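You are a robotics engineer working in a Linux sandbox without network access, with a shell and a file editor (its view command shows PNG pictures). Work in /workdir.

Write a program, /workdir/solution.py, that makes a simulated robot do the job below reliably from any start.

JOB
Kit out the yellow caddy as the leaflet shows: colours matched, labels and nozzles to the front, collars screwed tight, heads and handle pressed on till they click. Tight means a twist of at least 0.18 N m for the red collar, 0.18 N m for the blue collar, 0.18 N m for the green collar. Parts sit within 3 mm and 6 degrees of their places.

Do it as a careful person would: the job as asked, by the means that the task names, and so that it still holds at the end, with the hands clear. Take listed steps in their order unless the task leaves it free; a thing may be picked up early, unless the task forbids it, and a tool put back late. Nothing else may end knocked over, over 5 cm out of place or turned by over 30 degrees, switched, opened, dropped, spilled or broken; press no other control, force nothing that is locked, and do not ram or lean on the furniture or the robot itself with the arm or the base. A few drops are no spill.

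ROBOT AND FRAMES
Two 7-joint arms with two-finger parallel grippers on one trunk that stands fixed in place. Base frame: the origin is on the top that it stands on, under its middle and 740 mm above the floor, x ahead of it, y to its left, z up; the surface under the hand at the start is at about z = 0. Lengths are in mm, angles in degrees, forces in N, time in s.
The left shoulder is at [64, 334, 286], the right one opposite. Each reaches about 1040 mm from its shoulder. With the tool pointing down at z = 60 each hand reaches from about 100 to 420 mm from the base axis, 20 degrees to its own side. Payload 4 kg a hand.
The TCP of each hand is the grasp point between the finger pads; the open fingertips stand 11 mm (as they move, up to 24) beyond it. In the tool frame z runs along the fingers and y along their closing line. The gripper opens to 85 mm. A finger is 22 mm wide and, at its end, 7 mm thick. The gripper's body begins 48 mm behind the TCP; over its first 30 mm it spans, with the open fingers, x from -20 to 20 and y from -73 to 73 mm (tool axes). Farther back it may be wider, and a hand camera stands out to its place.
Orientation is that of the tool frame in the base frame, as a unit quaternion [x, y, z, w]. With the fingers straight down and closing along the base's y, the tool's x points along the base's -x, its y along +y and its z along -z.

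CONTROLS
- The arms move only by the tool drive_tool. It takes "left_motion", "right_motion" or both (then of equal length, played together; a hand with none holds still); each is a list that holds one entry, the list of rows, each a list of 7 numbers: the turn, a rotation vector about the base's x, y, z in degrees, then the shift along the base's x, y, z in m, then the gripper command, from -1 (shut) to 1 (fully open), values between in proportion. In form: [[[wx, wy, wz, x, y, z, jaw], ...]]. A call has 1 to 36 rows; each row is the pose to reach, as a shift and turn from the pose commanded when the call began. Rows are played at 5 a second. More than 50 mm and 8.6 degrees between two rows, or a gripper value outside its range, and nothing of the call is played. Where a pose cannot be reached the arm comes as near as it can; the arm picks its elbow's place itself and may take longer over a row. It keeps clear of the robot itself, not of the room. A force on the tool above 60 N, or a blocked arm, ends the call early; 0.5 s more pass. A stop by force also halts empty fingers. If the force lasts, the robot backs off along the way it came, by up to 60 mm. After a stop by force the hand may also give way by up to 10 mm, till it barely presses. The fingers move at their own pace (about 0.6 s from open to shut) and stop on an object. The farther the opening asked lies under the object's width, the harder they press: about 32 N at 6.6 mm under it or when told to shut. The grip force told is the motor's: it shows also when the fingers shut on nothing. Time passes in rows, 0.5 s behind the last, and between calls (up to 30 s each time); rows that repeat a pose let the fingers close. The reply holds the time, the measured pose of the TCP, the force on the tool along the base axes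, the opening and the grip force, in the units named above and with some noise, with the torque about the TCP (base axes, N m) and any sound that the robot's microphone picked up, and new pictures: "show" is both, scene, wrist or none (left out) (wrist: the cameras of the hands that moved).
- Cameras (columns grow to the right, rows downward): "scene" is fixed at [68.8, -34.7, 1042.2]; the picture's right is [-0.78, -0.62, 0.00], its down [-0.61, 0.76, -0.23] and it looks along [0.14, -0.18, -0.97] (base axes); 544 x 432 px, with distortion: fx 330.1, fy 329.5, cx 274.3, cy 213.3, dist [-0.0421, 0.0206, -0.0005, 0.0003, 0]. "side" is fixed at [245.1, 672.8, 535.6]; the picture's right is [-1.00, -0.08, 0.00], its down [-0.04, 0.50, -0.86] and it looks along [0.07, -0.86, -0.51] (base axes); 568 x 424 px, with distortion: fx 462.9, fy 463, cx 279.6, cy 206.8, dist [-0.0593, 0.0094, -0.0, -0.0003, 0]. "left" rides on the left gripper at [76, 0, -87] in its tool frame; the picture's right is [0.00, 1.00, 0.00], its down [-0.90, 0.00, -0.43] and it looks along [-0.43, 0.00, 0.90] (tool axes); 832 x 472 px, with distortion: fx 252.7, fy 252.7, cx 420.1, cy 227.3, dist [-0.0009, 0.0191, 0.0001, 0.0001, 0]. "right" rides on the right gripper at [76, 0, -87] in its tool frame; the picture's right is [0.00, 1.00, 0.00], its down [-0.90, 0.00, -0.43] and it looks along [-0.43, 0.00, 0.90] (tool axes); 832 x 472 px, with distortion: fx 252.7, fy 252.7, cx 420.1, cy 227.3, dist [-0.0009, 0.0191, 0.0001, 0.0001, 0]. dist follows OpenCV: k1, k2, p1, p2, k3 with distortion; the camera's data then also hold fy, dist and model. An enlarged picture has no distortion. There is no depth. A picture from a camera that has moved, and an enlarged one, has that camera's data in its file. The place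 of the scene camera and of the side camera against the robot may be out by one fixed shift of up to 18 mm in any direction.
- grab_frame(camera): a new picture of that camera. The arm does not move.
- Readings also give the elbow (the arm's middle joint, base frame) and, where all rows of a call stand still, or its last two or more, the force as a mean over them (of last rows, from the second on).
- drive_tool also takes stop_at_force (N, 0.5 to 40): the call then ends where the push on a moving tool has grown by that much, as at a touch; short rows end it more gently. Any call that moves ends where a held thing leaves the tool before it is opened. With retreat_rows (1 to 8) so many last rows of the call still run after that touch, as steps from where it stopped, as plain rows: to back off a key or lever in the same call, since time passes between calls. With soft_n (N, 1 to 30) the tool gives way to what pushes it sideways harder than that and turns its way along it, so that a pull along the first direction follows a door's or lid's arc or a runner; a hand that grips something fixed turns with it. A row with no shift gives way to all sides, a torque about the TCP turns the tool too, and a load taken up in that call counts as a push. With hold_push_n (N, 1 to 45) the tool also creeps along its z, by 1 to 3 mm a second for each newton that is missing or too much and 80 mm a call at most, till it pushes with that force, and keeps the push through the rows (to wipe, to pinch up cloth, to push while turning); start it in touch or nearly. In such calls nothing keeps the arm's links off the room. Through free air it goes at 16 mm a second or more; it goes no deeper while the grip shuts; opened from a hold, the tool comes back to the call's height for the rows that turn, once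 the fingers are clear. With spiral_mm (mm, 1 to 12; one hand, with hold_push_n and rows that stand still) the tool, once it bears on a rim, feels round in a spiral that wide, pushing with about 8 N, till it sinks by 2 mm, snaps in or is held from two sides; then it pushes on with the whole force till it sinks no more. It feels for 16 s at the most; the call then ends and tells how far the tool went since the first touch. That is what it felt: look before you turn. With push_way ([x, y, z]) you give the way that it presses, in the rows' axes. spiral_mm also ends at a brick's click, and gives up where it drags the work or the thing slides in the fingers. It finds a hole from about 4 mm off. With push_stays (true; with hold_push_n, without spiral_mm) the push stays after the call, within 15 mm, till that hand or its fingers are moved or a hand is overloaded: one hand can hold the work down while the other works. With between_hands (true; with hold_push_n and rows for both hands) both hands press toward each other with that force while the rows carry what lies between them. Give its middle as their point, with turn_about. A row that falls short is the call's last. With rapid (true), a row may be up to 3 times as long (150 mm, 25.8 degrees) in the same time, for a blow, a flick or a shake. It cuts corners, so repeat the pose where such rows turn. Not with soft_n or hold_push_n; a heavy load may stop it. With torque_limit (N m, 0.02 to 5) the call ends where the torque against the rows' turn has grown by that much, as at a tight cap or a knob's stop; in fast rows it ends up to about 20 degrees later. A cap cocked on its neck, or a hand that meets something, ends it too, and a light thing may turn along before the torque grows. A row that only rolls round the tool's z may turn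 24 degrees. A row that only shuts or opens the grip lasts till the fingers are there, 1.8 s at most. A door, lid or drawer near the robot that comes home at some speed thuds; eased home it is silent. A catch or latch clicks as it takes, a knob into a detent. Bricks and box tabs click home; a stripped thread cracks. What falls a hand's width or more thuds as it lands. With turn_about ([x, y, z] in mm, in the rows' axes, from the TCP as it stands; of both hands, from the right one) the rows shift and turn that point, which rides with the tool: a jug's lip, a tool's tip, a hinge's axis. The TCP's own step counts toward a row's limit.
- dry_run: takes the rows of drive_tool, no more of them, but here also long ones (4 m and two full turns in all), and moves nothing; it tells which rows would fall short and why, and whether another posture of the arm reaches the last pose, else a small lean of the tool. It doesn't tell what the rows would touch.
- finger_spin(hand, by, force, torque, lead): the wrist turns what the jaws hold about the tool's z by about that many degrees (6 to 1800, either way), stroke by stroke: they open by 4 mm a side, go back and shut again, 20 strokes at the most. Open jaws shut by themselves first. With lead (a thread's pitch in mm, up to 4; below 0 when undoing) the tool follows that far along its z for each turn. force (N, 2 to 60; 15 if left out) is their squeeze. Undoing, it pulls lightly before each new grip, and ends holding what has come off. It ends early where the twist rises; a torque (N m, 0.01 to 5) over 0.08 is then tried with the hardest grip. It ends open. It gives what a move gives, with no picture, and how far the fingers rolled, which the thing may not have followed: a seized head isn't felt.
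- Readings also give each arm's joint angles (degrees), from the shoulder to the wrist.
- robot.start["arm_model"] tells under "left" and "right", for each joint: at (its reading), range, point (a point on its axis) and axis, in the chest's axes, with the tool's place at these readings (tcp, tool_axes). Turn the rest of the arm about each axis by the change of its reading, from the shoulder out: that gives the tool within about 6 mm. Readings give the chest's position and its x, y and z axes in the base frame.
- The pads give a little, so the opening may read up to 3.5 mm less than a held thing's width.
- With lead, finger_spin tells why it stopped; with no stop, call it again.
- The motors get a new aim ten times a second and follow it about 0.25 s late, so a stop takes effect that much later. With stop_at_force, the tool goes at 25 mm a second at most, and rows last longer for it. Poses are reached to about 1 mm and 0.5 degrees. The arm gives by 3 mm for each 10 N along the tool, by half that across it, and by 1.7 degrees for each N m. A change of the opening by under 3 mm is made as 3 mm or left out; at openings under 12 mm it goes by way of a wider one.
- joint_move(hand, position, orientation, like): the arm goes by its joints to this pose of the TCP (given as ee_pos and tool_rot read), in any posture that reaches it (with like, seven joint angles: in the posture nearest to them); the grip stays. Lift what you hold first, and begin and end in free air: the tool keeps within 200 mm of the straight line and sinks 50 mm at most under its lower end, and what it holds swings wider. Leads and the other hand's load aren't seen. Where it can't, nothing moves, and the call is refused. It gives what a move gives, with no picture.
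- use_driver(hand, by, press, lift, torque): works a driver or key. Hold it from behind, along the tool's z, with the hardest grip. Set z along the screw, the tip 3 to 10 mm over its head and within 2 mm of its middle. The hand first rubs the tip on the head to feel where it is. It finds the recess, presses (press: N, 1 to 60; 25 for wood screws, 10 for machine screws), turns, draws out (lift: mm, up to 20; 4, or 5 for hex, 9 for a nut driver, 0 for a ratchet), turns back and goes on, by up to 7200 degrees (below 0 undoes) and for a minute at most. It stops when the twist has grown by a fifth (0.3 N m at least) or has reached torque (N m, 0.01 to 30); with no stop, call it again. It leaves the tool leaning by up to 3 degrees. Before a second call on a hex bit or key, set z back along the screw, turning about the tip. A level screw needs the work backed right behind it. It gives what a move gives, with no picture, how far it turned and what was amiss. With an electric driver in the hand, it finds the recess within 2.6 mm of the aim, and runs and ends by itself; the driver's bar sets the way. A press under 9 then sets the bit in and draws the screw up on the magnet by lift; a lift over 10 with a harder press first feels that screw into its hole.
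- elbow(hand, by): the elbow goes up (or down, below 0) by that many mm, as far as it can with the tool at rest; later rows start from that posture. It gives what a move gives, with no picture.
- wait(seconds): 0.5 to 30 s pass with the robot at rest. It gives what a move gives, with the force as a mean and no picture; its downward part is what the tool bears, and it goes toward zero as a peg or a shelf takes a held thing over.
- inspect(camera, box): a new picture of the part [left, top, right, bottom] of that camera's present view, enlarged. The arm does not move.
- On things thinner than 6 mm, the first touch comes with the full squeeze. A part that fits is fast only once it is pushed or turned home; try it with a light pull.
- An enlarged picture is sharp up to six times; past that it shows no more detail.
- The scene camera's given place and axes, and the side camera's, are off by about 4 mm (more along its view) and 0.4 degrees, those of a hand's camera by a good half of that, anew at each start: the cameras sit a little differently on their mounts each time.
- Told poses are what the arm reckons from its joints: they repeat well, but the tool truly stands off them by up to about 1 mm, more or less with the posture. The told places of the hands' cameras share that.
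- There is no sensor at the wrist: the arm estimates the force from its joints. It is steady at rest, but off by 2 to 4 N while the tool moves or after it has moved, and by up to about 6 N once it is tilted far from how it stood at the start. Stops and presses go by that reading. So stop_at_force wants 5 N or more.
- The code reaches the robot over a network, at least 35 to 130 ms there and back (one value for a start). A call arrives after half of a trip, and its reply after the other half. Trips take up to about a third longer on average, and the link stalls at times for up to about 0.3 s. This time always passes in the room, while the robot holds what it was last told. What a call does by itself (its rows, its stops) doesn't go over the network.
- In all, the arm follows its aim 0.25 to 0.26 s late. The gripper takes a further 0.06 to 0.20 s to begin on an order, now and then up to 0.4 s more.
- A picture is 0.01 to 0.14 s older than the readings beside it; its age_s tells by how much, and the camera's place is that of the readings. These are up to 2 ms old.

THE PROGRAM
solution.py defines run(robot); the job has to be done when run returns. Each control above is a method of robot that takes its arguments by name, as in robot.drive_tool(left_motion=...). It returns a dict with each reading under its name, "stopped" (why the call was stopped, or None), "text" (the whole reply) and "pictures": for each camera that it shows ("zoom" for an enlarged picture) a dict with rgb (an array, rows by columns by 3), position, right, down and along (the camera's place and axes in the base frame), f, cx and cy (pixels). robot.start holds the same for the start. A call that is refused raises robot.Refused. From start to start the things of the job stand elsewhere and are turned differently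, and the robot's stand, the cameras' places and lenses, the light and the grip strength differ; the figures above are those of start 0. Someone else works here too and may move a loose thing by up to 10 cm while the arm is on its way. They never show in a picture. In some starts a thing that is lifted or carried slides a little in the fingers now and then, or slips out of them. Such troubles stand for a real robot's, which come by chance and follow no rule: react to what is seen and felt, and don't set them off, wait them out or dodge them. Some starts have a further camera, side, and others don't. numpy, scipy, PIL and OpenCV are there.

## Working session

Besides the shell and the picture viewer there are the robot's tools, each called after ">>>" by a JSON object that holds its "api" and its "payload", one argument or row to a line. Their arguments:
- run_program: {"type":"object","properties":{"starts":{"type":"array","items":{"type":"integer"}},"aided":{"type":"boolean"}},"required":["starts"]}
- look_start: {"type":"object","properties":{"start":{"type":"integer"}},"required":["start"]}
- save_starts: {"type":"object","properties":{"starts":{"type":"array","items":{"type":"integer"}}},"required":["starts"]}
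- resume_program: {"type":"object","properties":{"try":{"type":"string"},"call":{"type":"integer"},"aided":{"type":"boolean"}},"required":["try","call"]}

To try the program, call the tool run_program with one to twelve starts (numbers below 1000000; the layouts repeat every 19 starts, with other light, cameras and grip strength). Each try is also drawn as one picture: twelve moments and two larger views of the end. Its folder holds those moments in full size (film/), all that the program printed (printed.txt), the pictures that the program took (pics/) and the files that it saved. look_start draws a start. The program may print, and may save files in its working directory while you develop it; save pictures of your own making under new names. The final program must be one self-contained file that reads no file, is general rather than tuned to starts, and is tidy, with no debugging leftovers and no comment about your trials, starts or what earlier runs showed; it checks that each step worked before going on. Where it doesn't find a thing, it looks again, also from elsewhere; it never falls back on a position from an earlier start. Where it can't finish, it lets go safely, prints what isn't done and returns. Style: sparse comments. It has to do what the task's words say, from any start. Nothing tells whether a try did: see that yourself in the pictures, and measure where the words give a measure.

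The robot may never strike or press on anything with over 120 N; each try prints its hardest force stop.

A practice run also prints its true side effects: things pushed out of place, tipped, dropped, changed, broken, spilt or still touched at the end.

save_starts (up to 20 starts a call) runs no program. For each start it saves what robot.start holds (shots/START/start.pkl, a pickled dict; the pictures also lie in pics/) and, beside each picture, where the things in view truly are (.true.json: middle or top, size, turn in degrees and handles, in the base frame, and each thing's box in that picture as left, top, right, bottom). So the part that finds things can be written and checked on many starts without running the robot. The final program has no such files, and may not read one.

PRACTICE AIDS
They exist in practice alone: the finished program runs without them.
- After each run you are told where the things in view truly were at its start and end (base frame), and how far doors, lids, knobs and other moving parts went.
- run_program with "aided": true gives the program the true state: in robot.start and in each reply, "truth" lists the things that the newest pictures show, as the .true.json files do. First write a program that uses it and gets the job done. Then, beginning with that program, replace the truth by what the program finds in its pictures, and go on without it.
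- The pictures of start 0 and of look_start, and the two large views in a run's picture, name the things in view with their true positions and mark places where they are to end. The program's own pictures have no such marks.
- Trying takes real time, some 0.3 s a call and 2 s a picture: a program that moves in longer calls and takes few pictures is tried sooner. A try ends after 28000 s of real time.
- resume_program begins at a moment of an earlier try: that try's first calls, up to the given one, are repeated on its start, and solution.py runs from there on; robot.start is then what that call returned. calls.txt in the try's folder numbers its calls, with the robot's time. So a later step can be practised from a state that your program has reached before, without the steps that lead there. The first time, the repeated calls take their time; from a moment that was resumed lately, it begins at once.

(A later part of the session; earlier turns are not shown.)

```bash
cd /workdir; cat src/45_plan.py
```

```text
# ---------------------------------------------------------------- planning

HOVER, SKY = 70.0, 320.0


def distances(points, solids, overhangs=True):
    """From points to the nearest of some rounded boxes; without overhangs, the boxes reach down to the ground."""
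    def corner(u, v):
        return np.sqrt(np.maximum(u, 0) ** 2 + np.maximum(v, 0) ** 2) + np.minimum(np.maximum(u, v), 0)

    px, py, pz = np.moveaxis(points, -1, 0).astype(np.float32, order="C")
    nearest = np.inf
    for x, y, z0, z1, hx, hy, r in np.asarray(solids).tolist():
        flat = corner(np.abs(px - x) + (r - hx), np.abs(py - y) + (r - hy)) - r
        nearest = np.minimum(nearest, corner(flat, np.maximum(pz - z1, z0 - pz) if overhangs else pz - z1))
    return nearest


def tightness(clearance, margin):
    return 30 * ramp(clearance, margin, 0) ** 2 + (clearance < 1) * (NEVER - 100 * np.minimum(clearance, 1))


@functools.cache
def grasps(kind):
    """The ways to take a part: tool poses in its frame, its widths there, the openings to come with, costs."""
    found = []
    for point, axis, width, depths, cost in kind.grips:
        square = np.eye(4)
        down = -EZ if abs(axis[2]) < 0.5 else EX
        square[:3, :3] = np.c_[np.cross(axis, down), axis, down]
        for rank, depth in enumerate(depths):
            poses = np.array([shift(*point) @ turn(axis, tilt) @ square @ turn(EZ, side) @ shift(z=depth - fingertip(width))
                              for tilt in np.arange(0, 360, 7.5) for side in (0, 180)[:1 if kind.round else 2]])
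            for spare, extra in ((16, 0), (8, 25)):
                opening = min(width + spare, WIDEST)
                balls = np.vstack([gripper_balls(width)[24:], *(gripper_balls(opening) - [0, 0, z, 0] for z in (0, 12, 25, 40))])
                clearance = (distances(apply_each(poses, balls[:, :3]), kind.solids) - balls[:, 3]).min(1)
                found += [(pose, width, opening, cost + extra + 12 * rank + tightness(room, 3.5))
                          for pose, room in zip(poses, clearance) if room >= 1]
    return tuple(map(np.array, zip(*found)))


def likenesses(kind, pose):
    """The poses that put a part in the same place, as far as the job is concerned."""
    if kind.round and lean(pose[:3, 2]) > 2:
        pose = pose @ turn(EZ, heading(pose[2]) + 90)
    count = 1 if kind is BOTTLE else kind.turns
    return np.array([pose @ turn(EZ, 360 * k / count) for k in range(count)])


def leeway(kind):
    """How a part may lie off its seat when it is let go, with costs: a loose fit slides in by itself."""
    loose = [(shift(z=rise + 20) @ turn(EX, tilt) @ shift(z=-20), 60 + 2 * rise) for rise in (3, 12) for tilt in (-3.5, 3.5)]
    return [(np.eye(4), 0), *(loose if kind is PUMICE else ())]


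def cheapest_path(costs, jumps):
    """One column for each row of costs, where going from one column to the next costs as in jumps."""
    totals = list(itertools.accumulate(costs, lambda total, row: row + (total + jumps).min(1)))
    path = [totals.pop().argmin()]
    while totals:
        path.insert(0, (totals.pop() + jumps[path[0]]).argmin())


class Bench:
    """Finds room for the hands among the known things."""

    def __init__(self, hands, things):
        self.hands, self.things = hands, things
        self.ground = np.array([hand.linkage.shoulder[:2] + corner for hand in hands for corner in ((-150, -70), (-150, 70))])
        self.sides = np.array([hand.pose[1, 3] + side for hand in hands for side in (-75, 75)])
        self.fence = np.array([[0.0, 0.0, 0.0]])

    def others(self, *things):
        return [thing for thing in self.things if thing.pose is not None and thing not in things]

    def widen(self):
        """The ground among the job's things is known to be free; what lies beyond is kept at a distance."""
        self.ground = np.vstack([self.ground, *(apply(thing.pose, thing.kind.hull)[:, :2] for thing in self.others())])
        self.fence = ConvexHull(self.ground).equations

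    def crowding(self, poses, balls, margin, skip=()):
        """The cost of these balls' nearness to the table, the things and the unknown, at each pose."""
        points, radii = apply_each(poses, balls[:, :3]).astype(np.float32), balls[:, 3].astype(np.float32)
        (x, y, z), reach = np.moveaxis(points, -1, 0).copy(), radii + margin
        cost = tightness((z - radii).min(1), margin)
        for thing in self.others(*skip):
            corners = apply(thing.pose, thing.kind.mesh.corners).astype(np.float32)
            (left, front, _), (right, back, top) = corners.min(0), corners.max(0)
            near = (z < top + reach) & (x > left - reach) & (x < right + reach) & (y > front - reach) & (y < back + reach)
            if near.any():
                away = np.full_like(z, np.inf)
                away[near] = distances(apply(inverse(thing.pose), points[near]), thing.kind.solids, lean(thing.pose[:3, 2]) > 10)
                cost += tightness((away - radii).min(1), margin)
        beyond = np.max([a * x + b * y + c for a, b, c in self.fence.tolist()], axis=0)
        sunk = (np.minimum(1.3 * beyond, 270) + 1.6 * radii - z) * (beyond > 0)
        return cost + (np.maximum(sunk.max(1), 0) / 8) ** 2

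    def awkwardness(self, hand, poses):
        """The cost of the arm's strain and of its nearness to the trunk, the parked arm and the bench's ends."""
        other, joints = self.hands[hand is self.hands[0]], hand.linkage.joints(poses)
        parts = [(np.eye(4), [(0, 0, 0, 135, 68, 68, 68), (-25, 0, 0, 900, 60, 50, 40),
                              *((*each.linkage.shoulder[:2], 0, 335, 48, 48, 48) for each in self.hands)]),
                 (shift(*other.linkage.shoulder) @ turn(EY, -22), [(0, 0, -45, 480, 62, 68, 62), (300, 0, 370, 900, 330, 75, 20)])]
        balls, elbows = gripper_balls(WIDEST)[24:], hand.linkage.elbows(joints)[:, None]
        points = apply_each(poses, balls[:, :3])
        points = np.hstack([points, elbows + np.array([[0], [0.33], [0.67]]) * (points[:, -1:] - elbows)])
        radii = np.r_[balls[:, 3], 55, 42, 42]
        cost = hand.linkage.strain(joints) + 10 * ramp(np.abs(poses[:, 1, 3] - hand.linkage.shoulder[1]), 450, 700)
        for pose, solids in parts:
            cost += tightness((distances(apply(inverse(pose), points), solids) - radii).min(1), 30)
        for snag in hand.snags:
            cost += 400 * ramp(np.linalg.norm((poses - snag) * [80, 80, 300, 1], axis=(1, 2)), 160, 30)
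        sides = np.r_[self.sides, self.ground[:, 1], hand.home[1, 3] + [-60, 60]]
        beyond = np.max([sides.min() - points[..., 1], points[..., 1] - sides.max(), -130 - points[..., 0]], axis=0) + radii
        return cost + (np.maximum(beyond.max(1) - 20, 0) / 4) ** 2

    def tool_costs(self, hand, thing, pose, local, openings):
        """The costs and the tool poses of some grasps of a thing, for each likeness of its pose."""
        tools = likenesses(thing.kind, pose)[:, None] @ local
        tilt = lean(-tools[..., :3, 2])
        cost = (tilt / 8) ** 2 + tilt / 3 + 400 * tools[..., 2, 1] ** 2
        cost += NEVER * ((tilt > 80) | (np.abs(tools[..., 2, 1]) > 0.36))
        lift = shift(z=max(190 - apply(pose, thing.kind.hull)[:, 2].min(), 50))
        for above, back in ((np.eye(4), 0), (lift, 0), (np.eye(4), HOVER)):
            live = cost < NEVER
            if live.any():
                poses = above @ tools[live] @ shift(z=-back)
                cost[live] += self.awkwardness(hand, poses) + np.abs(hand.linkage.joints(poses) - hand.joints)[:, 6] / 90
        for opening in np.unique(openings):
            balls = np.vstack([gripper_balls(opening), gripper_balls(opening - 8)[:24], gripper_balls(opening) - [0, 0, 30, 0],
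                               gripper_balls(WIDEST) - [0, 0, HOVER, 0]])
            live = (cost < NEVER) & (openings == opening)
            if live.any():
                cost[live] += self.crowding(tools[live], balls, 7, [thing])
        return cost, tools

    def grasp_costs(self, hand, thing, pose, skew=0):
        local, _, openings, _ = grasps(thing.kind)
        cost, tools = self.tool_costs(hand, thing, pose, local @ shift(z=10) @ turn(EX, skew) @ shift(z=-10), openings)
        best = cost.argmin(0), np.arange(len(local))
        return cost[best], tools[best]

    def picks(self, hand, thing):
        """The cost and the tool pose of each grasp of a thing where it lies; a little askew if it is cramped."""
        cost, tools = self.grasp_costs(hand, thing, thing.pose)
        for skew in (-6, 6, -11, 11) if cost.min() > 200 else ():
            other, skewed = self.grasp_costs(hand, thing, thing.pose, skew=skew)
            other += 150 + 10 * abs(skew)
            cost, tools = np.minimum(cost, other), np.where((other < cost)[:, None, None], skewed, tools)
        for user, tool in thing.tried:
            unlike = np.abs(tools - tool)[:, :3].max(1)
            cost += (user is hand) * (unlike[:, 3] < 40) * (30 + 60 * (unlike[:, :3].max(1) < 0.15))
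        return cost, tools

    def puts(self, hand, thing, goal):
        return np.min([self.grasp_costs(hand, thing, goal @ off)[0] + extra for off, extra in leeway(thing.kind)], axis=0)

    def landing(self, hand, goal):
        """The cost of putting what the hand holds at goal, and the pose against goal that suits best."""
        options = []
        for off, extra in leeway(hand.held.kind):
            cost, tools = self.tool_costs(hand, hand.held, goal @ off, inverse(hand.hold)[None], np.minimum([hand.width + 8], WIDEST))
            options.append((cost.min() + extra, inverse(goal) @ tools[cost.argmin(), 0] @ hand.hold))
        return min(options, key=lambda option: option[0])

    def carriage(self, thing, goal, hand, number, tool):
        """The cost of the way to goal with a thing in one of its grasps."""
        trial = copy.copy(self)
        trial.hands = [copy.copy(each) for each in self.hands]
        hand, (local, width, _, _) = trial.hands[self.hands.index(hand)], (column[number] for column in grasps(thing.kind))
        hand.held, hand.hold, hand.width, hand.pose = thing, inverse(local), width, shift(z=60) @ tool
        hand.joints = hand.linkage.joints(hand.pose[None])[0]
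        return trial.route(hand, shift(z=60) @ goal @ trial.landing(hand, goal)[1] @ local)[0]

    def transfer(self, thing, goal, direct):
        """The best hand, grasp and tool pose to bring a thing to goal, or to a stop from which it can get there."""
        base = grasps(thing.kind)[3]
        picks = {hand: self.picks(hand, thing) for hand in self.hands}
        ends = {hand: self.puts(hand, thing, goal) for hand in self.hands}

        def best(puts, extra, stop):
            costs = {hand: base + picks[hand][0] + puts[hand] + extra + 8 * hand.parked for hand in self.hands}
            return [(cost.min(), hand, cost.argmin(), picks[hand][1][cost.argmin()], stop) for hand, cost in costs.items()]

        def carried(plans):
            return [(cost + self.carriage(thing, goal if stop is None else stop, *grasp), *grasp, stop)
                    for cost, *grasp, stop in sorted(plans, key=lambda plan: plan[0])[:4] if cost < NEVER]

        plans = carried(best(ends, 0 if direct else NEVER, None))
        if all(plan[0] > 500 for plan in plans):
            stops = list(self.stops(thing))
            costs = np.array([[self.grasp_costs(hand, thing, stop)[0] for hand in self.hands] for stop in stops])
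            onward = np.array(list(ends.values()))
            for _ in range(3):
                remainders = 80 + (base + costs + onward).min((1, 2))
                onward = np.minimum(onward, (costs + remainders[:, None, None]).min(0))
            plans += carried([plan for stop, cost, remainder in zip(stops, costs, np.minimum(remainders, NEVER / 2))
                              for plan in best(dict(zip(self.hands, cost)), remainder, stop)])
        cost, *plan = min(plans, key=lambda plan: plan[0], default=[NEVER])
        if cost >= NEVER:
            raise Trouble(f"there is no room to take the {thing.name}")
        return plan

    def holders(self, thing):
        others = self.others(thing)
        poses = [rack.pose @ shift(*place, RACK_TOP) @ thing.kind.rests[0]
                 for rack in others if rack.kind is RACK for place in HOLDERS.get(thing.kind, ())]
        return [pose for pose in poses if all(gap(pose, other.pose)[0] > 15 for other in others)]

    def spots(self, thing, count=3):
        """The freest places on the table."""
        spots = np.array([(x, y, 0.0) for x in range(140, 460, 20) for y in range(-500, 501, 20)])
        room = 25 - (spots[:, :2] @ self.fence[:, :2].T + self.fence[:, 2]).max(1)
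        for other in self.others(thing):
            away = distances(apply(inverse(other.pose), spots), other.kind.solids)
            room = np.minimum(room, away - 30 * (other.kind is CADDY))
        for base in (np.zeros(3), *(hand.linkage.shoulder for hand in self.hands)):
            room = np.minimum(room, np.linalg.norm((spots - base)[:, :2], axis=1) - 110)
        for _ in range(count):
            spot = spots[room.argmax()]
            room[np.linalg.norm(spots - spot, axis=1) < 100] = -np.inf
            yield spot

    def stops(self, thing):
        """Poses in which a thing could be set down, on the tray or on the table."""
        yield from self.holders(thing)
        for spot, rest in itertools.product(self.spots(thing), thing.kind.rests[not thing.kind.stands:]):
            for yaw in range(0, 360, 360 if thing.kind.round and abs(rest[2, 2]) > 0.99 else 30):
                pose = upright(*spot, yaw) @ shift(*-apply(rest, thing.kind.mesh.middle)[:2]) @ rest
                hull = apply(pose, thing.kind.hull)
                if all(distances(apply(inverse(o.pose), hull), o.kind.solids).min() > 12 for o in self.others(thing)):
                    yield pose

    def route(self, hand, goal):
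        """The cost and the poses of the best way across from above the hand to above goal."""
        start, balls, part = hand.pose, gripper_balls(hand.width), np.linspace(0, 1, 25)
        if hand.held:
            hull = apply(hand.hold, hand.held.kind.hull)
            balls = np.vstack([balls, np.c_[hull, np.full(len(hull), 3)]])
        (tip, yaw), (last_tip, last_yaw) = tipping(start), tipping(goal)
        centre = hand.linkage.shoulder[:2] @ [1, 1j]
        a, b = (pose[:2, 3] @ [1, 1j] - centre for pose in (start, goal))
        straight = a + part * (b - a)
        tracks = centre + np.array([straight, straight + 0.3 * abs(b - a) * np.sin(np.pi * part), a * (b / a) ** part])
        rises = np.array([shift(z=z) for z in range(-80, 300, 20)])
        jumps = ((rises[:, None, 2, 3] - rises[:, 2, 3]) / 20) ** 4
        detours, routes = np.maximum(rises[:, 2, 3] / 50, -rises[:, 2, 3] / 4), [(np.inf, None)]
        if self.awkwardness(hand, goal[None])[0] > NEVER + 500:
            return routes[0]
        for twist, track in itertools.product(wrap(last_yaw - yaw) + np.array([0, -360, 360]), tracks):
            poses = np.array([shift(at.real, at.imag, z) @ turn(tip + t * (last_tip - tip)) @ pointing_down(0, 0, 0, yaw + t * twist)
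                              for t, at, z in zip(part, track, np.linspace(start[2, 3], goal[2, 3], len(part)))])
            rolls = np.unwrap(np.r_[hand.joints[6], hand.linkage.joints(poses)[:, 6]], period=360)
            if np.abs(rolls).max() <= max(186, abs(rolls[1]) + 2):
                grid = (rises @ poses[:, None]).reshape(-1, 4, 4)
                lowest = (apply_each(grid, balls[:, :3])[..., 2] - balls[:, 3]).min(1)
                costs = (self.awkwardness(hand, grid) + 3 * self.crowding(grid, balls, 40, [hand.held])
                         + min(abs(b - a) / 20, 8) * ramp(lowest, 180, 0))
                chosen = cheapest_path(costs.reshape(len(part), -1) + detours, jumps) + len(rises) * np.arange(len(part))
                # A tight spot at either end has to be put up with.
                tight = costs[chosen] >= NEVER
                ends = np.logical_and.accumulate(tight) | np.logical_and.accumulate(tight[::-1])[::-1]
                cost = np.linalg.norm(costs[chosen][~ends], 4) + 150 * ends.sum() ** 2
                routes.append((cost + abs(twist) / 20 + np.abs(np.diff(track)).sum() / 100, grid[chosen]))
        return min(routes, key=lambda route: route[0])

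    def vantage(self, hand, hover):
        """A pose on the way to hover from which the hand sees more."""
        poses = np.array([raised(hover, 280), hover @ shift(z=-130), raised(hover, 200), hover])
        cost = self.awkwardness(hand, poses) + self.crowding(poses, gripper_balls(WIDEST), 15)
        return poses[np.argmin(cost + [lean(-hover[:3, 2]), 35, 60, 150])]

    def viewpoint(self, point, bearing):
        """A hand and a pose from which it sees a point from about that side."""
        tries = list(itertools.product(((200, SKY, 0), (140, SKY - 70, 15), (140, SKY, 20)),
                                       (0, -25, 25, -50, 50, -90, 90), (0, -70, 70, -100, 100), (0, -15, 15)))
        poses = np.array([upright(*point[:2], 0, bearing + aside) @ pointing_down(away, 0, height, yaw, tilt) @ shift(-LENS[0, 3])
                          for (away, height, _), aside, yaw, tilt in tries])
        cost = np.array([extra + (aside / 8) ** 2 + abs(tilt) for (_, _, extra), aside, _, tilt in tries])
        cost += self.crowding(poses, gripper_balls(WIDEST), 40)
        costs = np.array([cost + self.awkwardness(hand, poses) + NEVER * bool(hand.held)
                          + np.abs(hand.linkage.joints(poses) - hand.joints)[:, 6] / 15
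                          + np.linalg.norm(poses[:, :3, 3] - hand.pose[:3, 3], axis=1) / 40 for hand in self.hands])
        which, best = np.unravel_index(costs.argmin(), costs.shape)
        if costs[which, best] > 400:
            raise Trouble("no hand can look there")
        return self.hands[which], poses[best]
```

```bash
cd /workdir; cat src/50_look.py
```

```text
# ---------------------------------------------------------------- moving about and looking

BENCH_LOW, BENCH_HIGH = np.array([-40, -680]), np.array([620, 700])


def tilted(thing, angle=15):
    return thing.pose is None or lean(thing.pose[:3, 2]) > angle


class Lookout:
    """Moves the hands about and keeps track of where the things are."""

    def __init__(self, robot):
        self.robot = robot
        self.hands = self.left, self.right = Hand(robot, "left"), Hand(robot, "right")
        self.caddy, self.rack = Thing("caddy", CADDY, "yellow"), Thing("parts tray", RACK, "dark")
        self.parts = []
        for name, kind, z in (("bottle", BOTTLE, 0), ("dip tube", TUBE, 140), ("collar", COLLAR, 124), ("head", HEAD, 145.5)):
            self.parts += [Thing(f"{colour} {name}", kind, "white" if kind is TUBE else colour,
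                                 seat=shift(k * PITCH, FRONT_ROW, FLOOR + z), base=base)
                           for k, colour, base in zip((-1, 0, 1), COLOURS, self.parts[-3:] or [self.caddy] * 3)]
        for name, kind, colour, k in (("brush", BRUSH, "orange", -1), ("pumice block", PUMICE, "speckled", 1),
                                      ("handle", HANDLE, "dark", 0)):
            self.parts.append(Thing(name, kind, colour, seat=shift(k * PITCH, BACK_ROW, FLOOR), base=self.caddy))
        self.bench = Bench(self.hands, [self.caddy, self.rack, *self.parts])

    def of(self, *kinds):
        return [thing for kind in kinds for thing in self.bench.things if thing.kind is kind]

    def goal(self, thing):
        return self.caddy.pose @ thing.seat

    def attempt(self, action, *arguments):
        try:
            action(*arguments)
        except (Trouble, self.robot.Refused) as trouble:
            print(f"Setback: {trouble}")
            return False
        return True

    def glide(self, hand, goal):
        """Up, across and down to goal. Tells whether there was a way."""
        cost, poses = self.bench.route(hand, goal)
        if cost < NEVER:
            hand.follow([*line(hand.pose, poses[0], 25), *along(poses, 35), *line(poses[-1], goal, 20)])
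        return cost < NEVER

    def cross(self, hand, goal):
        """Goes to goal, if need be by way of the open air in front of the arm."""
        if max(gap(hand.pose, goal)) < 12:
            hand.settle(goal, 1.5)
        elif not self.glide(hand, goal):
            before, after = (pointing_down(380, hand.linkage.shoulder[1] / 2, 480, tipping(pose)[1]) for pose in (hand.pose, goal))
            if self.glide(hand, before) or hand.pose[2, 3] > SKY and not hand.held:
                hand.swing(after)
            if not self.glide(hand, goal):
                hand.snags.append(goal)
                raise Trouble(f"there is no way for the {hand.side} hand")

    def park(self, hand):
        """Folds an arm up and back, out of the other's way."""
        if not hand.parked:
            self.cross(hand, hand.home)
            if abs(hand.joints[2]) < 12 or not self.attempt(hand.swing, hand.perch):
                hand.follow(line(hand.pose, hand.perch, 45))

    def travel(self, hand, goal):
        self.park(self.hands[hand is self.left])
        if abs(hand.joints[2]) > 100 and not hand.held:
            self.park(hand)
        if hand.parked:
            hand.follow(line(hand.pose, hand.home, 45))
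        self.cross(hand, goal)

    def survey(self):
        """Looks over the bench with both hands, finds the things and works out how the cameras sit."""
        views = {hand: hand.panorama() for hand in self.hands}
        for hand, pose in ((self.left, pointing_down(400, 40, 420, 180)), (self.right, pointing_down(340, -280, 400, 90)),
                           (self.right, self.right.home), (self.left, pointing_down(220, 100, 400, -140, -10)),
                           (self.left, pointing_down(400, 0, 420, 0, -12)), (self.left, self.left.home)):
            hand.follow(line(hand.pose, raised(hand.pose, 350), 35))
            hand.swing(pose)
            views[hand] += hand.panorama()
        both = views[self.left] + views[self.right]
        rest = CADDY, COLLAR, RACK, HEAD, RACK, TUBE, HANDLE, BOTTLE, BRUSH, PUMICE
        for kinds in ((), (CADDY,), rest, rest):
            for thing in self.of(*kinds):
                if tilted(thing, 0.1):
                    self.spot(thing, both)
            level = [thing for thing in self.bench.things if not tilted(thing, 0.1)]
            self.left.mount, self.right.mount = calibrate(list(views.values()), level)
        self.bench.widen()
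        for thing in self.of(CADDY, RACK):
            self.find(thing)

    def spot(self, thing, views, near=None, reach=300):
        """Searches pictures for a thing. Tells whether it was found."""
        others = self.bench.others(thing, *(part for part in self.parts if part.aboard and thing is self.caddy))
        guesses = self.bench.holders(thing)
        if thing is self.rack:
            guesses = [upright(*head.pose[:2, 3], 0, heading(head.pose[:, 0])) @ shift(k * RACK_PITCH, 20)
                       for head in others if head.kind is HEAD for k in (-1, 0, 1)]
            collars = [other.pose[:2, 3] for other in others if other.kind is COLLAR]
            guesses += [upright(*a, 0, heading(b - a)) @ inverse(shift(*place))
                        for a, b in itertools.permutations(collars, 2) for place in HOLDERS[COLLAR][:2]]
        if near is not None and thing.seat is not None:
            guesses += [shift(z=z) @ self.goal(thing) for z in (0, 8, 16)]
        score, match = best_match(thing, guesses, views, others)
        if score < 1.15 * SURE:
            low, high = BENCH_LOW, BENCH_HIGH
            if near is not None:
                low, high = np.maximum(low, near[:2] - reach), np.minimum(high, near[:2] + reach)
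            score, match = max((score, match), search(thing, views, others, low, high), key=lambda pair: pair[0])
        if score < SURE:
            return False
        self.note(thing, match.pose, views)
        return True

    def note(self, thing, pose, views=()):
        if thing.pose is None or max(gap(thing.pose, pose)) > 15:
            thing.label_votes = np.zeros(4)
        if thing is self.caddy and thing.pose is not None:
            for part in self.parts:
                if part.aboard:
                    part.pose = pose @ inverse(thing.pose) @ part.pose
        thing.pose = pose
        if thing.kind is BOTTLE:
            self.read_label(thing, views)
        if thing.seat is not None and self.caddy.pose is not None:
            x, y, z = apply(inverse(self.goal(thing)), pose[:3, 3])
            thing.aboard = np.hypot(x, y) < 7 and -6 < z < 22 and lean(pose[:3, 2]) < 15

    def confirm(self, thing, views, play=SLIDING):
        """Tells whether a thing is about where it was, and notes just where."""
        others = self.bench.others(thing)

        def tried(guess):
            match = fitted(guess, views, others, play, widths=(3, 1.5, 0.8, 0.5))
            return support(match, views, others), match

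        score, match = tried(thing)
        if score < CLEAR and not thing.aboard:
            score, match = first([(score + 0.04, match), *map(tried, neighbours(thing)[:-1])], 1)[0]
        if score >= SURE:
            self.note(thing, match.pose, views)
        return score >= SURE

    def look(self, point, bearing, radius=None):
        """Pictures of a point from about that side; none where no hand gets there."""
        try:
            hand, pose = self.bench.viewpoint(point, bearing)
        except Trouble:
            return []
        self.travel(hand, pose)
        hand.grip(WIDEST)
        views = [hand.snap(point, radius)] if radius else hand.panorama()
        self.glance(hand, views)
        return views

    def find(self, thing, again=False):
        """Looks for a thing round where it was last seen, then all over the bench."""
        if thing.pose is not None and not again:
            return
        near = thing.last_seen if thing.pose is None else thing.middle
        places = [np.array([x, y, 0]) for y in (0, -300, 300) for x in (170, 380)]
        for place in places if near is None else [near, *sorted(places, key=lambda p: np.linalg.norm(p - near))]:
            views = []
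            for bearing in (60, -60, 180):
                views += self.look(place * [1, 1, 0], bearing)
                if len(views) > 3 and self.spot(thing, views, place):
                    return self.bench.widen()
        raise Trouble(f"the {thing.name} is nowhere to be seen")

    def read_label(self, bottle, views):
        """Turns a bottle's pose so that the side most likely to bear the label is -y."""
        sides, others = [bottle.pose @ turn(EZ, yaw) for yaw in (0, 90, 180, 270)], self.bench.others(bottle)
        votes = bottle.label_votes + [sum(label_vote(side, view, others) for view in views) for side in sides]
        bottle.pose, bottle.label_votes = sides[votes.argmax()], np.clip(np.roll(votes, -votes.argmax()), -1.5, 1.5)

    def find_label(self, bottle):
        """Looks at a bottle's sides till it is clear which bears the label."""
        for rank, aside in ((0, 30), (0, -30), (1, 0), (0, 0)):
            if bottle.kind is not BOTTLE or tilted(bottle) or bottle.label_votes[0] - bottle.label_votes[1:].max() > 0.6:
                return
            side = np.argsort(-bottle.label_votes, kind="stable")[rank]
            views = self.look(bottle.middle, heading(-bottle.pose[:, 1]) + 90 * side + aside, 110)
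            if views and not self.confirm(bottle, views):
                bottle.lose()
                raise Trouble(f"the {bottle.name} is no longer where it was")

    def glance(self, hand, views):
        """Checks on the loose things in some pictures. Tells whether one has been moved."""
        moved, wider = False, functools.cache(lambda: views + hand.panorama() if len(views) == 1 else views)
        for thing in self.bench.others(self.rack, hand.held):
            others, hull = self.bench.others(thing), apply(thing.pose, thing.kind.hull)
            if thing.aboard or max(view.shows(hull, others).mean() for view in views) < 0.5:
                continue
            if support(fitted(thing, views, others, SLIDING / 4, widths=(2, 1)), views, others) < 0.85 * SURE:
                before = copy.copy(thing)
                if self.spot(thing, wider(), thing.middle, 140) and np.linalg.norm(thing.middle - before.middle) > 8:
                    moved = True
                else:
                    vars(thing).update(vars(before))
        return moved
```

```bash
cd /workdir; cat src/55_job.py; cat dev/drop.py dev/log.py dev/show.py
```

```text
# ---------------------------------------------------------------- the job

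STEPS = (BOTTLE,), (TUBE,), (COLLAR,), (HEAD,), (BRUSH, PUMICE), (HANDLE,)
# Heights above its seat at which a part meets what takes it, has surely gone in, and rests before it is made fast.
MOUTH = {BOTTLE: 31, TUBE: 128, COLLAR: 46, HEAD: 25, BRUSH: 33, PUMICE: 33, HANDLE: 45}
INSIDE = {BOTTLE: 20, TUBE: 17, COLLAR: 13, HEAD: 20.5, BRUSH: 22, PUMICE: 22, HANDLE: 28}
LOOSE = {COLLAR: 8, HEAD: 16, HANDLE: 10}
TWIST = 0.4
# Offsets to try in three rounds. Most lie along the jaws' faces, where a part's place in them is least sure.
PROBES = ([(0, 0)], [(0, 0), (-2.2, 0), (2.2, 0), (0, -2), (0, 2)],
          [(-4.4, 0), (4.4, 0), (-2.6, -2.2), (2.6, -2.2), (-2.6, 2.2), (2.6, 2.2), (-6.6, 0), (6.6, 0)])
IN_HAND, SLIPPED = np.array([[0.2, 0.5, 0.2, 2, 0.7, 2], [0.3, 0.5, 1.5, 2, 4, 2]])
IN_SEAT = np.array([0.4, 0.4, 4, 0.3, 0.3, 6])


class Job(Lookout):

    def __init__(self, robot):
        super().__init__(robot)
        self.origin = self.first_hold = None

    def take(self, thing, direct):
        """Grasps a thing, unless it turns out to be in order. Gives the hand and the next stop, if not the seat."""
        for _ in range(6):
            self.find(thing)
            self.find_label(thing)
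            hand, number, tool, stop = self.bench.transfer(thing, self.goal(thing), direct)
            local, width, opening, _ = (column[number] for column in grasps(thing.kind))
            planned, hover, views = thing.pose, tool @ shift(z=-HOVER), []
            if gap(hand.pose, hover)[0] > 80:
                self.travel(hand, self.bench.vantage(hand, hover))
                hand.grip(WIDEST)
                views.append(hand.snap(thing.middle, 200))
                if self.glance(hand, views):
                    continue
            self.travel(hand, hover)
            hand.grip(WIDEST)
            close = [hand.snap(apply(tool, 25 * EZ), 50 + min(thing.kind.mesh.radius, 80) / 2)]
            if lean(thing.pose[:3, 2]) > 5:
                self.confirm(thing, views + close, FREE / 3)
            if not (self.inspect if thing.aboard else self.confirm)(thing, close):
                thing.lose()
                continue
            if self.in_order(thing):
                return None, None
            if max(gap(planned, thing.pose)) > 5:
                continue
            tool = thing.pose @ inverse(planned) @ tool
            thing.tried.append((hand, tool))
            hand.grip(opening)
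            hand.settle(tool @ shift(z=-HOVER), 1.5)
            if not hand.feel(tool, 12) and gap(hand.pose, tool)[0] < 4:
                hand.settle(tool, 1)
                hand.grip(0)
                if abs(hand.width - width) < 2.5 + width / 20:
                    # The jaws square the part up, so only errors along their faces remain.
                    error = difference(np.eye(4), inverse(hand.pose) @ tool) * [1, 0, 1, 0, 1, 0]
                    hand.held, hand.hold = thing, nudged(np.eye(4), error) @ inverse(local)
                    self.origin = thing.pose = hand.pose @ hand.hold
                    self.first_hold = hand.hold
                    return hand, stop
                hand.grip(opening)
            self.back_off(hand)
        raise Trouble(f"the {thing.name} could not be taken")

    @staticmethod
    def back_off(hand):
        hand.follow(line(hand.pose, hand.pose @ shift(z=-HOVER), 12))

    def let_go(self, hand):
        hand.held = None
        hand.grip(hand.width + 12)
        self.back_off(hand)

    @staticmethod
    def lift(hand):
        hand.held.aboard = False
        hand.follow(line(hand.pose, shift(z=MOUTH[hand.held.kind] + 20) @ hand.pose, 12))

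    def check_hold(self, hand, view, *twins):
        """Sees how the thing lies in the fingers now: it may have slid down or swung about the closing line."""
        view = copy.copy(view)
        view.twins = twins
        thing, pads, taken = hand.held, view.tool @ shift(z=10), view.tool @ self.first_hold
        ups = unit(np.array([EZ, taken[:3, :3] @ self.origin[2, :3]]) @ pads[:3, :3] * [1, 0, 1])

        def tried(slide, tilt, play):
            guess = thing.moved(pads @ shift(*slide) @ turn(EY, tilt) @ inverse(pads) @ taken)
            match = fitted(guess, [view], [], play, pads, (2, 1.2, 0.7, 0.4))
            change = difference(np.eye(4), inverse(pads) @ match.pose @ inverse(taken) @ pads)
            odds = 1 if play is IN_HAND else 0.87 - (change[4] / 60) ** 2 - max((ups @ change[:3]).min(), 0) / 15
            return odds * support(match, [view], [], ways=pads[:3, ::2].T), match

        slides = [-length * up for up in ups[:1 + (ups[0] @ ups[1] < 0.9)] for length in (0, 4, 8, 12, 17)]
        slips = [tried(slide, tilt, SLIPPED) for slide in slides for tilt in (0, -4, 4, -9, 9, -16, 16, -26, 26)]
        score, match = first([tried(slides[0], 0, IN_HAND), *slips], 1)[0]
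        if score > 0.8 * SURE:
            hand.hold, thing.pose = inverse(view.tool) @ match.pose, match.pose

    def line_up(self, hand, place, height):
        """Brings the held thing over its seat, or over another place. Gives the thing's pose there."""
        thing, sure = hand.held, place is not None
        for _ in range(4):
            goal = self.goal(thing) if place is None else place
            cost, spin = self.bench.landing(hand, goal)
            if cost >= NEVER + 300 and place is None:
                raise Trouble(f"the {thing.name} lies badly in the fingers")
            over, size = shift(z=height) @ goal @ spin @ inverse(hand.hold), 45 + thing.kind.mesh.radius / 5
            self.travel(hand, shift(z=5) @ over @ shift(4, 4))
            twin = hand.snap(apply(hand.pose, (size - 20) * EZ), size)
            hand.settle(over, 1.5)
            views = [hand.snap(apply(hand.pose, (size - 20) * EZ), size)]
            self.check_hold(hand, views[0], twin)
            if place is None:
                views.append(hand.snap(goal[:3, 3] * [1, 1, 0.5], 130))
                sure |= self.confirm(self.caddy, views)
                goal = self.goal(thing)
                if thing.base is not self.caddy and self.confirm(thing.base, views, SLIDING / 10):
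                    goal[:2, 3], sure = thing.base.pose[:2, 3], True
            if not sure:
                self.find(self.caddy, again=True)
                sure = True
            elif max(gap(hand.pose, shift(z=height) @ goal @ spin @ inverse(hand.hold))) < 5:
                return goal @ spin
        raise Trouble(f"the {thing.name} could not be lined up")

    def lower(self, hand, place=None):
        """Lowers the held thing till it rests on its seat, or at another place."""
        thing = hand.held
        mouth = MOUTH[thing.kind] * (place is None or place[2, 2] > 0.9)
        loose = LOOSE.get(thing.kind, 0) * (place is None)
        inside = INSIDE[thing.kind] if place is None else 15
        for attempt, offsets in enumerate(PROBES[:3 if place is None else 2]):
            goal = self.line_up(hand, place, mouth + 28 + 10 * attempt)
            tool = goal @ inverse(hand.hold)
            for offset in offsets:
                aim = shift(*turn(EZ, tipping(tool)[1])[:2, :2] @ offset) @ tool
                hand.settle(shift(z=mouth + 8) @ aim)
                hand.feel(shift(z=loose - 7) @ aim, 7, 2.5 if thing.kind is HEAD else 5)
                if hand.pose[2, 3] < tool[2, 3] + inside:
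                    hand.hold = inverse(aim) @ goal
                    return self.note(thing, shift(z=loose) @ goal)
                hand.play([shift(z=5) @ hand.pose])
            hand.follow(line(hand.pose, raised(hand.pose, tool[2, 3] + mouth + 28), 10))
        raise Trouble(f"the {thing.name} does not go in")

    def screw(self, hand):
        collar, hand.held = hand.held, None
        hand.grip(hand.width + 16)
        if collar.fast:
            # It went tight above its seat: back it off so that the thread takes anew.
            hand.twirl(-400, 1.5 * TWIST)
        stopped = next(filter(None, (hand.twirl(300, TWIST) for _ in range(5))), "")
        collar.pose, collar.fast = self.goal(collar), "torque asked" in stopped
        self.back_off(hand)

    def press(self, hand):
        """Presses a part home as it is held, and where that is not enough, with the shut fingertips."""
        thing = hand.held
        thing.fast = hand.push() or thing.fast
        self.let_go(hand)
        if not thing.fast and lean(-hand.pose[:3, 2]) < 25:
            hand.grip(0)
            top = apply(self.goal(thing), thing.kind.mesh.high * EZ)
            tool = shift(*top - apply(hand.pose, fingertip(0) * EZ)) @ hand.pose
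            hand.settle(shift(z=30) @ tool, 1)
            hand.feel(shift(z=-4) @ tool, 7)
            thing.fast = hand.push() or hand.pose[2, 3] < tool[2, 3] + 2
            self.back_off(hand)

    def in_order(self, thing):
        if not (thing.aboard and thing.fast):
            return False
        off = inverse(self.goal(thing)) @ thing.pose
        yaw = 0 if thing.kind.round else wrap(heading(off[:, 0]), 360 / len(likenesses(thing.kind, off)))
        return np.hypot(*off[:2, 3]) < 3 and off[2, 3] < 2.8 and np.hypot(yaw, lean(off[:3, 2])) < 5

    def inspect(self, thing, views):
        """Measures how a part sits in the caddy. Tells whether it is seen there."""
        others, goal = self.bench.others(thing), self.goal(thing)
        yaw = heading((inverse(goal) @ thing.pose)[:, 0])
        guesses = [thing.moved(goal @ upright(0, 0, z, yaw)) for z in sorted({0, 5, LOOSE.get(thing.kind, 0)})]
        matches = [fitted(guess, views, others, IN_SEAT, goal, (2.5, 1.5, 0.8, 0.5)) for guess in guesses]
        score, match = first([(support(match, views, others) - 0.01 * k, match) for k, match in enumerate(matches)], 1)[0]
        if score >= SURE:
            self.note(thing, match.pose, views)
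        return score >= SURE

    def fit(self, hand, stop):
        """Brings the held part to its seat and makes it fast if the grasp suits, or sets it down at a stop."""
        thing = hand.held
        if thing.aboard and thing.kind in LOOSE and stop is None:
            goal = shift(z=thing.pose[2, 3] - self.goal(thing)[2, 3]) @ self.goal(thing)
            goal = min(likenesses(thing.kind, goal), key=lambda pose: gap(pose, thing.pose)[1])
            hand.settle(goal @ inverse(hand.hold), 1.5)
        else:
            self.lift(hand)
            self.lower(hand, stop)
        most_tilt, most_off = {COLLAR: (3, 1.8), HEAD: (25, 99), HANDLE: (25, 99)}.get(thing.kind, (90, np.inf))
        if not thing.aboard or lean(-hand.pose[:3, 2]) > most_tilt or np.hypot(*inverse(hand.hold)[:2, 3]) > most_off:
            return self.let_go(hand)
        {COLLAR: self.screw, HEAD: self.press, HANDLE: self.press}.get(thing.kind, self.let_go)(hand)
        hand.grip(WIDEST)
        views = [hand.snap(apply(hand.pose, (HOVER + 30) * EZ), radius) for radius in (60, 130)]
        self.confirm(self.caddy, views)
        if not self.inspect(thing, views):
            thing.lose()

    def install(self, thing):
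        """Puts a part in order and checks it, or gets it one grasp nearer to that."""
        self.find(thing)
        self.find_label(thing)
        hand, stop = (None, None) if self.in_order(thing) else self.take(thing, True)
        if hand:
            self.fit(hand, stop)
            self.find_label(thing)
        thing.done = self.in_order(thing)

    def make_room(self, thing):
        """Sets a thing aside where the finished sprayers would leave no room to take it."""
        self.find(thing)
        later = copy.copy(self.bench)
        later.things = [self.caddy, self.rack, *(part.moved(self.goal(part)) for part in self.of(BOTTLE, HEAD))]
        if min(later.grasp_costs(hand, thing, thing.pose)[0].min() for hand in self.hands) > 100:
            self.fit(*self.take(thing, False))

    def review(self, things):
        """Looks at the caddy from its front and checks some of its parts once more."""
        front = heading(-self.caddy.pose[:, 1])
        views = [view for aside in (25, -25) for view in self.look(self.caddy.middle + 70 * EZ, front + aside, 170)]
        if self.confirm(self.caddy, views):
            for thing in things:
                if self.inspect(thing, views):
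                    thing.done = self.in_order(thing)

    def put_down(self, hand):
        """Sets the held thing where it can rest; failing that, lowers it to the table just as it hangs."""
        thing = hand.held
        places = [(self.bench.landing(hand, place)[0], place) for place in (self.origin, *self.bench.stops(thing))]
        for spot, yaw in itertools.product(self.bench.spots(thing), range(0, 360, 90)):
            pose = pointing_down(*spot, yaw) @ hand.hold
            pose[2, 3] -= apply(pose, thing.kind.hull)[:, 2].min()
            places.append((NEVER / 2 + self.bench.landing(hand, pose)[0], pose))
        places.sort(key=lambda pair: pair[0])
        for cost, place in places[:2] + [pair for pair in places if pair[0] >= NEVER / 2][:3]:
            if not hand.held or self.attempt(self.lower, hand, place):
                break
        if hand.held:
            self.let_go(hand)
            thing.lose()

    def recover(self):
        for hand in self.hands:
            if hand.held:
                self.attempt(self.let_go if hand.held.aboard else self.put_down, hand)

    def step(self, things):
        """Installs the parts of one step of the leaflet, the handiest first. Tells whether all are done."""
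        tries = dict.fromkeys(things, 0)

        def rank(thing):
            return tries[thing], np.inf if tilted(thing) else np.linalg.norm(thing.middle - self.caddy.middle)

        while pending := [thing for thing in things if not thing.done and tries[thing] < 7]:
            thing = min(pending, key=rank)
            tries[thing] += 1
            if not self.attempt(self.install, thing):
                self.recover()
                if thing.pose is not None and not thing.aboard and tries[thing] % 2:
                    thing.lose()
        return all(thing.done for thing in things)

    def work(self):
        self.survey()
        for kinds in STEPS:
            if TUBE in kinds:
                for thing in self.of(BRUSH, PUMICE):
                    if not self.attempt(self.make_room, thing):
                        self.recover()
            things = self.of(*kinds)
            if self.step(things) and kinds[0] in (BOTTLE, HEAD, HANDLE):
                self.attempt(self.review, things)
                self.step(things)
            if not all(thing.done for thing in things):
                return


def run(robot):
    job = Job(robot)
    try:
        job.attempt(job.work)
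    finally:
        job.recover()
        for hand in job.hands:
            job.attempt(job.park, hand)
    left = [thing.name for thing in job.parts if not thing.done]
    print("Not done: " + ", ".join(left) if left else "The caddy is kitted out.")


# ---- deliberate drops
import os
RNG = np.random.default_rng(int(os.getcwd().split('start')[-1]) if 'start' in os.getcwd() else os.getpid()); DROPPED = set(); ARMED = [None]
CHANCE = {BOTTLE: .34, TUBE: .34, COLLAR: .34, HEAD: .34, BRUSH: .6, PUMICE: .6, HANDLE: .7}
_glide, _play, _step = Job.glide, Hand.play, Job.step
def glide(s, hand, goal):
    t = hand.held
    if t and t not in DROPPED:
        DROPPED.add(t)
        if RNG.random() < CHANCE[t.kind]:
            ARMED[0] = (hand.pose, RNG.uniform(0.02, 0.95) * np.linalg.norm((goal - hand.pose)[:2, 3]))
    try: return _glide(s, hand, goal)
    finally: ARMED[0] = None
def play(s, poses, start=None, **o):
    if ARMED[0] and s.held:
        far = [k for k, p in enumerate(poses) if np.linalg.norm((p - ARMED[0][0])[:2, 3]) > ARMED[0][1]]
        if far:
            ARMED[0] = None; k = far[0]; t = s.held; s.held = None
            rows = [[*d[3:].tolist(), *(d[:3] / 1000).tolist(), -1.0 if i < k else float(min(2 * (s.width + 8) / WIDEST - 1, 1))]
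                    for i, p in enumerate(poses[:k + 3]) for d in [difference(s.pose if start is None else start, p)]]
            s.read(s.robot.drive_tool(**{f"{s.side}_motion": [rows]})); s.grip(0); t.lose(s.pose[:3, 3])
            raise Trouble(f"DROP {t.name} at {POSE(s.pose)}")
    return _play(s, poses, start, **o)
FAILED = set()
def step(s, things):
    for t in things:
        if t.base in FAILED: FAILED.add(t)
    _step(s, [t for t in things if t not in FAILED])
    for t in things:
        if not t.done and t not in FAILED: FAILED.add(t); print('FAILED', t.name)
        t.done = True
    return not FAILED
Job.glide, Hand.play, Job.step = glide, play, step


# ---- development only
import pickle, time, traceback, builtins
np.set_printoptions(precision=1, suppress=True, linewidth=200)
class Tap:
    def __init__(s, robot, save=True):
        s.r, s.start, s.Refused, s.truth, s.clock, s.n = robot, robot.start, robot.Refused, [], 0, 0
        s.f = open('replies.pkl', 'wb') if save else None
        s.put('start', {}, robot.start)
    def put(s, name, kw, r):
        if s.f:
            if isinstance(r, dict):
                r = {**r, 'pictures': {k: {**p, 'rgb': cv2.imencode('.png', np.ascontiguousarray(p['rgb']))[1]} for k, p in r['pictures'].items()}}
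            pickle.dump((name, kw, r), s.f); s.f.flush()
    def __getattr__(s, name):
        def f(**kw):
            s.n += 1
            try: r = getattr(s.r, name)(**kw)
            except s.Refused as e:
                s.put(name, kw, str(e)); LOG('REFUSED', name, str(e)[:300]); raise
            s.put(name, kw, r); s.truth = r.get('truth') or s.truth; s.clock = r.get('clock', s.clock)
            opts = {k: v for k, v in kw.items() if k in ('stop_at_force', 'hold_push_n', 'spiral_mm', 'by', 'torque_limit')}
            if name == 'elbow': LOG('elbow', kw, r[kw['hand'] + '_joint angles'][2], r['stopped'])
            elif opts or 'out of reach' in r['text'] or 'leant' in r['text'] or r['stopped'] or 'heard' in r['text']:
                h = kw.get('hand') or ('left' if 'left_motion' in kw else 'right')
                extra = [l[:260].replace('the force on the tool changed by as much as was asked; the commanded pose now lies on the row\'s line, as far along as the tool got', 'FORCE')
                         for l in r['text'].split('\n') if not l.startswith(("left_", "right_", "chest", "clock", "hardest", "stops so")) and "joints allow" not in l]
                LOG('.', name, opts, h, r.get(h + '_ee_pos'), 'F', r.get(h + '_force'), 'w', r.get(h + '_width'), extra)
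            return r
        return f
LOGF = None; TAP = None; DEPTH = [0]
def LOG(*a):
    builtins.print('%4d %5.0f' % (TAP.n, TAP.clock), ' ' * DEPTH[0], *a, file=LOGF, flush=True)
def print(*a):
    LOG('!!', *a); builtins.print('%d:' % TAP.n, *(str(x)[:150] for x in a))
WORD = {CADDY: 'cleaning caddy', BOTTLE: 'sprayer bottle', TUBE: 'dip tube', COLLAR: ' collar', HEAD: 'trigger head', BRUSH: 'scrubbing', PUMICE: 'pumice', HANDLE: 'caddy handle'}
def ERR(t):
    if t.pose is None: return 'lost'
    c = t.middle
    T = [x for x in TAP.truth if WORD.get(t.kind, '?') in x['name'] and (t.colour not in COLOURS or x['name'].startswith(t.colour))]
    out = 'at %s yaw %.0f lean %.1f' % (c, heading(t.pose[:, 0]), lean(t.pose[:3, 2]))
    if not T: return out
    x = min(T, key=lambda x: np.linalg.norm(c - x['centre']))
    return out + ' ERR %s %.1f (tilt %s)' % (c - x['centre'], wrap(heading(t.pose[:, 0]) - x['yaw'], 360 / (1 if t.kind is BOTTLE else t.kind.turns)) * (not t.kind.round), x['tilt'])
def POSE(p): return '(%.0f %.0f %.0f|%.0f %.0f)' % (*p[:3, 3], heading(p[:, 0]), lean(-p[:3, 2]))
LAST = [0]
_support = support
def support(*a, **k):
    LAST.append(_support(*a, **k)); return LAST[-1]
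JOB = []; STATES = [None]
_init, _enlarge = Job.__init__, Hand.enlarge
def _i(s, r): JOB[:] = [s]; _init(s, r)
def _e(s, *a): v = _enlarge(s, *a); v.n = TAP.n; return v
Job.__init__, Hand.enlarge = _i, _e
def CODE(a):
    return [CODE(x) for x in a] if isinstance(a, (list, tuple)) else {'T': a.name} if isinstance(a, Thing) else {'H': a.side} if isinstance(a, Hand) else {'V': a.n} if isinstance(a, View) else a
def STATE(name, a):
    j = JOB[0]
    pickle.dump(dict(n=TAP.n, name=name, args=CODE(a), ground=j.bench.ground[ConvexHull(j.bench.ground).vertices] if len(j.bench.ground) > 4 else j.bench.ground, origin=getattr(j, 'origin', None), first_hold=getattr(j, 'first_hold', None),
        things={t.name: {k: CODE(v) for k, v in vars(t).items() if k not in ('name', 'kind', 'colour', 'seat', 'base')} for t in j.bench.things},
        hands={h.side: {k: CODE(v) for k, v in vars(h).items() if k not in ('robot', 'linkage', 'picture')} for h in j.hands}), STATES[0]); STATES[0].flush()
def trace(cls, name, say):
    old = getattr(cls, name)
    def new(self, *a, **k):
        n = len(LAST); t0 = time.process_time(); h = a[0].hold if name == 'check_hold' else None
        if name == 'route' and self is not JOB[0].bench: return old(self, *a, **k)
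        STATE(name, a); DEPTH[0] += 1
        try: r = old(self, *a, **k)
        finally: DEPTH[0] -= 1
        dt = time.process_time() - t0
        LOG(name, say(self, r, *a), *(['sup %.2f' % max(LAST[n:])] if LAST[n:] and name not in ('take', 'install', 'survey') else []),
            *([difference(np.eye(4), shift(z=-10) @ a[0].hold @ inverse(h) @ shift(z=10))] if h is not None else []), *(['cpu %.0f' % dt] if dt > 3 else []))
        return r
    setattr(cls, name, new)
for n in ('spot', 'confirm', 'inspect'): trace(Job, n, lambda s, r, t, *a: f'{t.name} {r} {ERR(t)}')
trace(Job, 'check_hold', lambda s, r, h, *a: f'{h.held.name} {ERR(h.held)}')
trace(Job, 'glance', lambda s, r, *a: r)
trace(Job, 'survey', lambda s, r: ' '.join(str(difference(np.eye(4), h.mount).round(2).tolist()) for h in s.hands) + str([t.label_votes.round(1).tolist() for t in s.of(BOTTLE)]))
trace(Job, 'take', lambda s, r, t, *a: f'{t.name} w {r[0].width} q {r[0].joints}' if r[0] else 'in order')
trace(Job, 'install', lambda s, r, t: f'======== {t.name} done={t.done}')
trace(Bench, 'transfer', lambda s, r, t, *a: f'{t.name} {r[0].side} {POSE(r[2])} w {grasps(t.kind)[1][r[1]]}/{grasps(t.kind)[2][r[1]]} c {grasps(t.kind)[3][r[1]]:.0f}' + (' stop ' + POSE(r[3]) if r[3] is not None else ''))
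trace(Bench, 'route', lambda s, r, h, g: f'{h.side} {POSE(g)} cost {r[0]:.0f} z {r[1][[0,-1],2,3] if r[1] is not None else 0} q3 {h.joints[2]:.0f}')
trace(Hand, 'swing', lambda s, r, g: f'{s.side} {POSE(g)}')
_run = run
def run(robot, save=True, out='log.txt'):
    global LOGF, TAP
    STATES[0] = open(out.replace('.txt', '.pkl'), 'wb'); LOGF = open(out, 'w'); TAP = Tap(robot, save)
    try: _run(TAP)
    except Exception:
        LOG(traceback.format_exc()); print('CRASH', traceback.format_exc()[-140:])
    LOG('end cpu', time.process_time())
# show.py run:func:n:word[:radius] ...  -> crops of the best view with the estimate drawn
exec(open('/workdir/dev/st.py').read())
ims=[]
for arg in sys.argv[1:]:
    run,f,n,w,*r=arg.split(':'); job,a,n=next(states(run,f,int(n),int(n),w)); t,vs=a[:2]; ok=getattr(job,f)(*a)
    c=t.middle if t.pose is not None else a[2]*[1,1,0]
    if len(r)>1: c=np.array(r[1:],float)
    v=max(vs,key=lambda v:v.shows(c+30*np.r_[np.eye(3),-np.eye(3)],job.bench.others(t)).mean()*v.scale(c)); print(arg,ok,c)
    ims.append(crop(v,c,float(r[0]) if r else 150,[t] if t.pose is not None else [],400))
while len(ims)%3 and len(ims)>3: ims.append(ims[0]*0)
cv2.imwrite('/tmp/a.png',np.vstack([np.hstack(ims[i:i+3]) for i in range(0,len(ims),3)]))
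```

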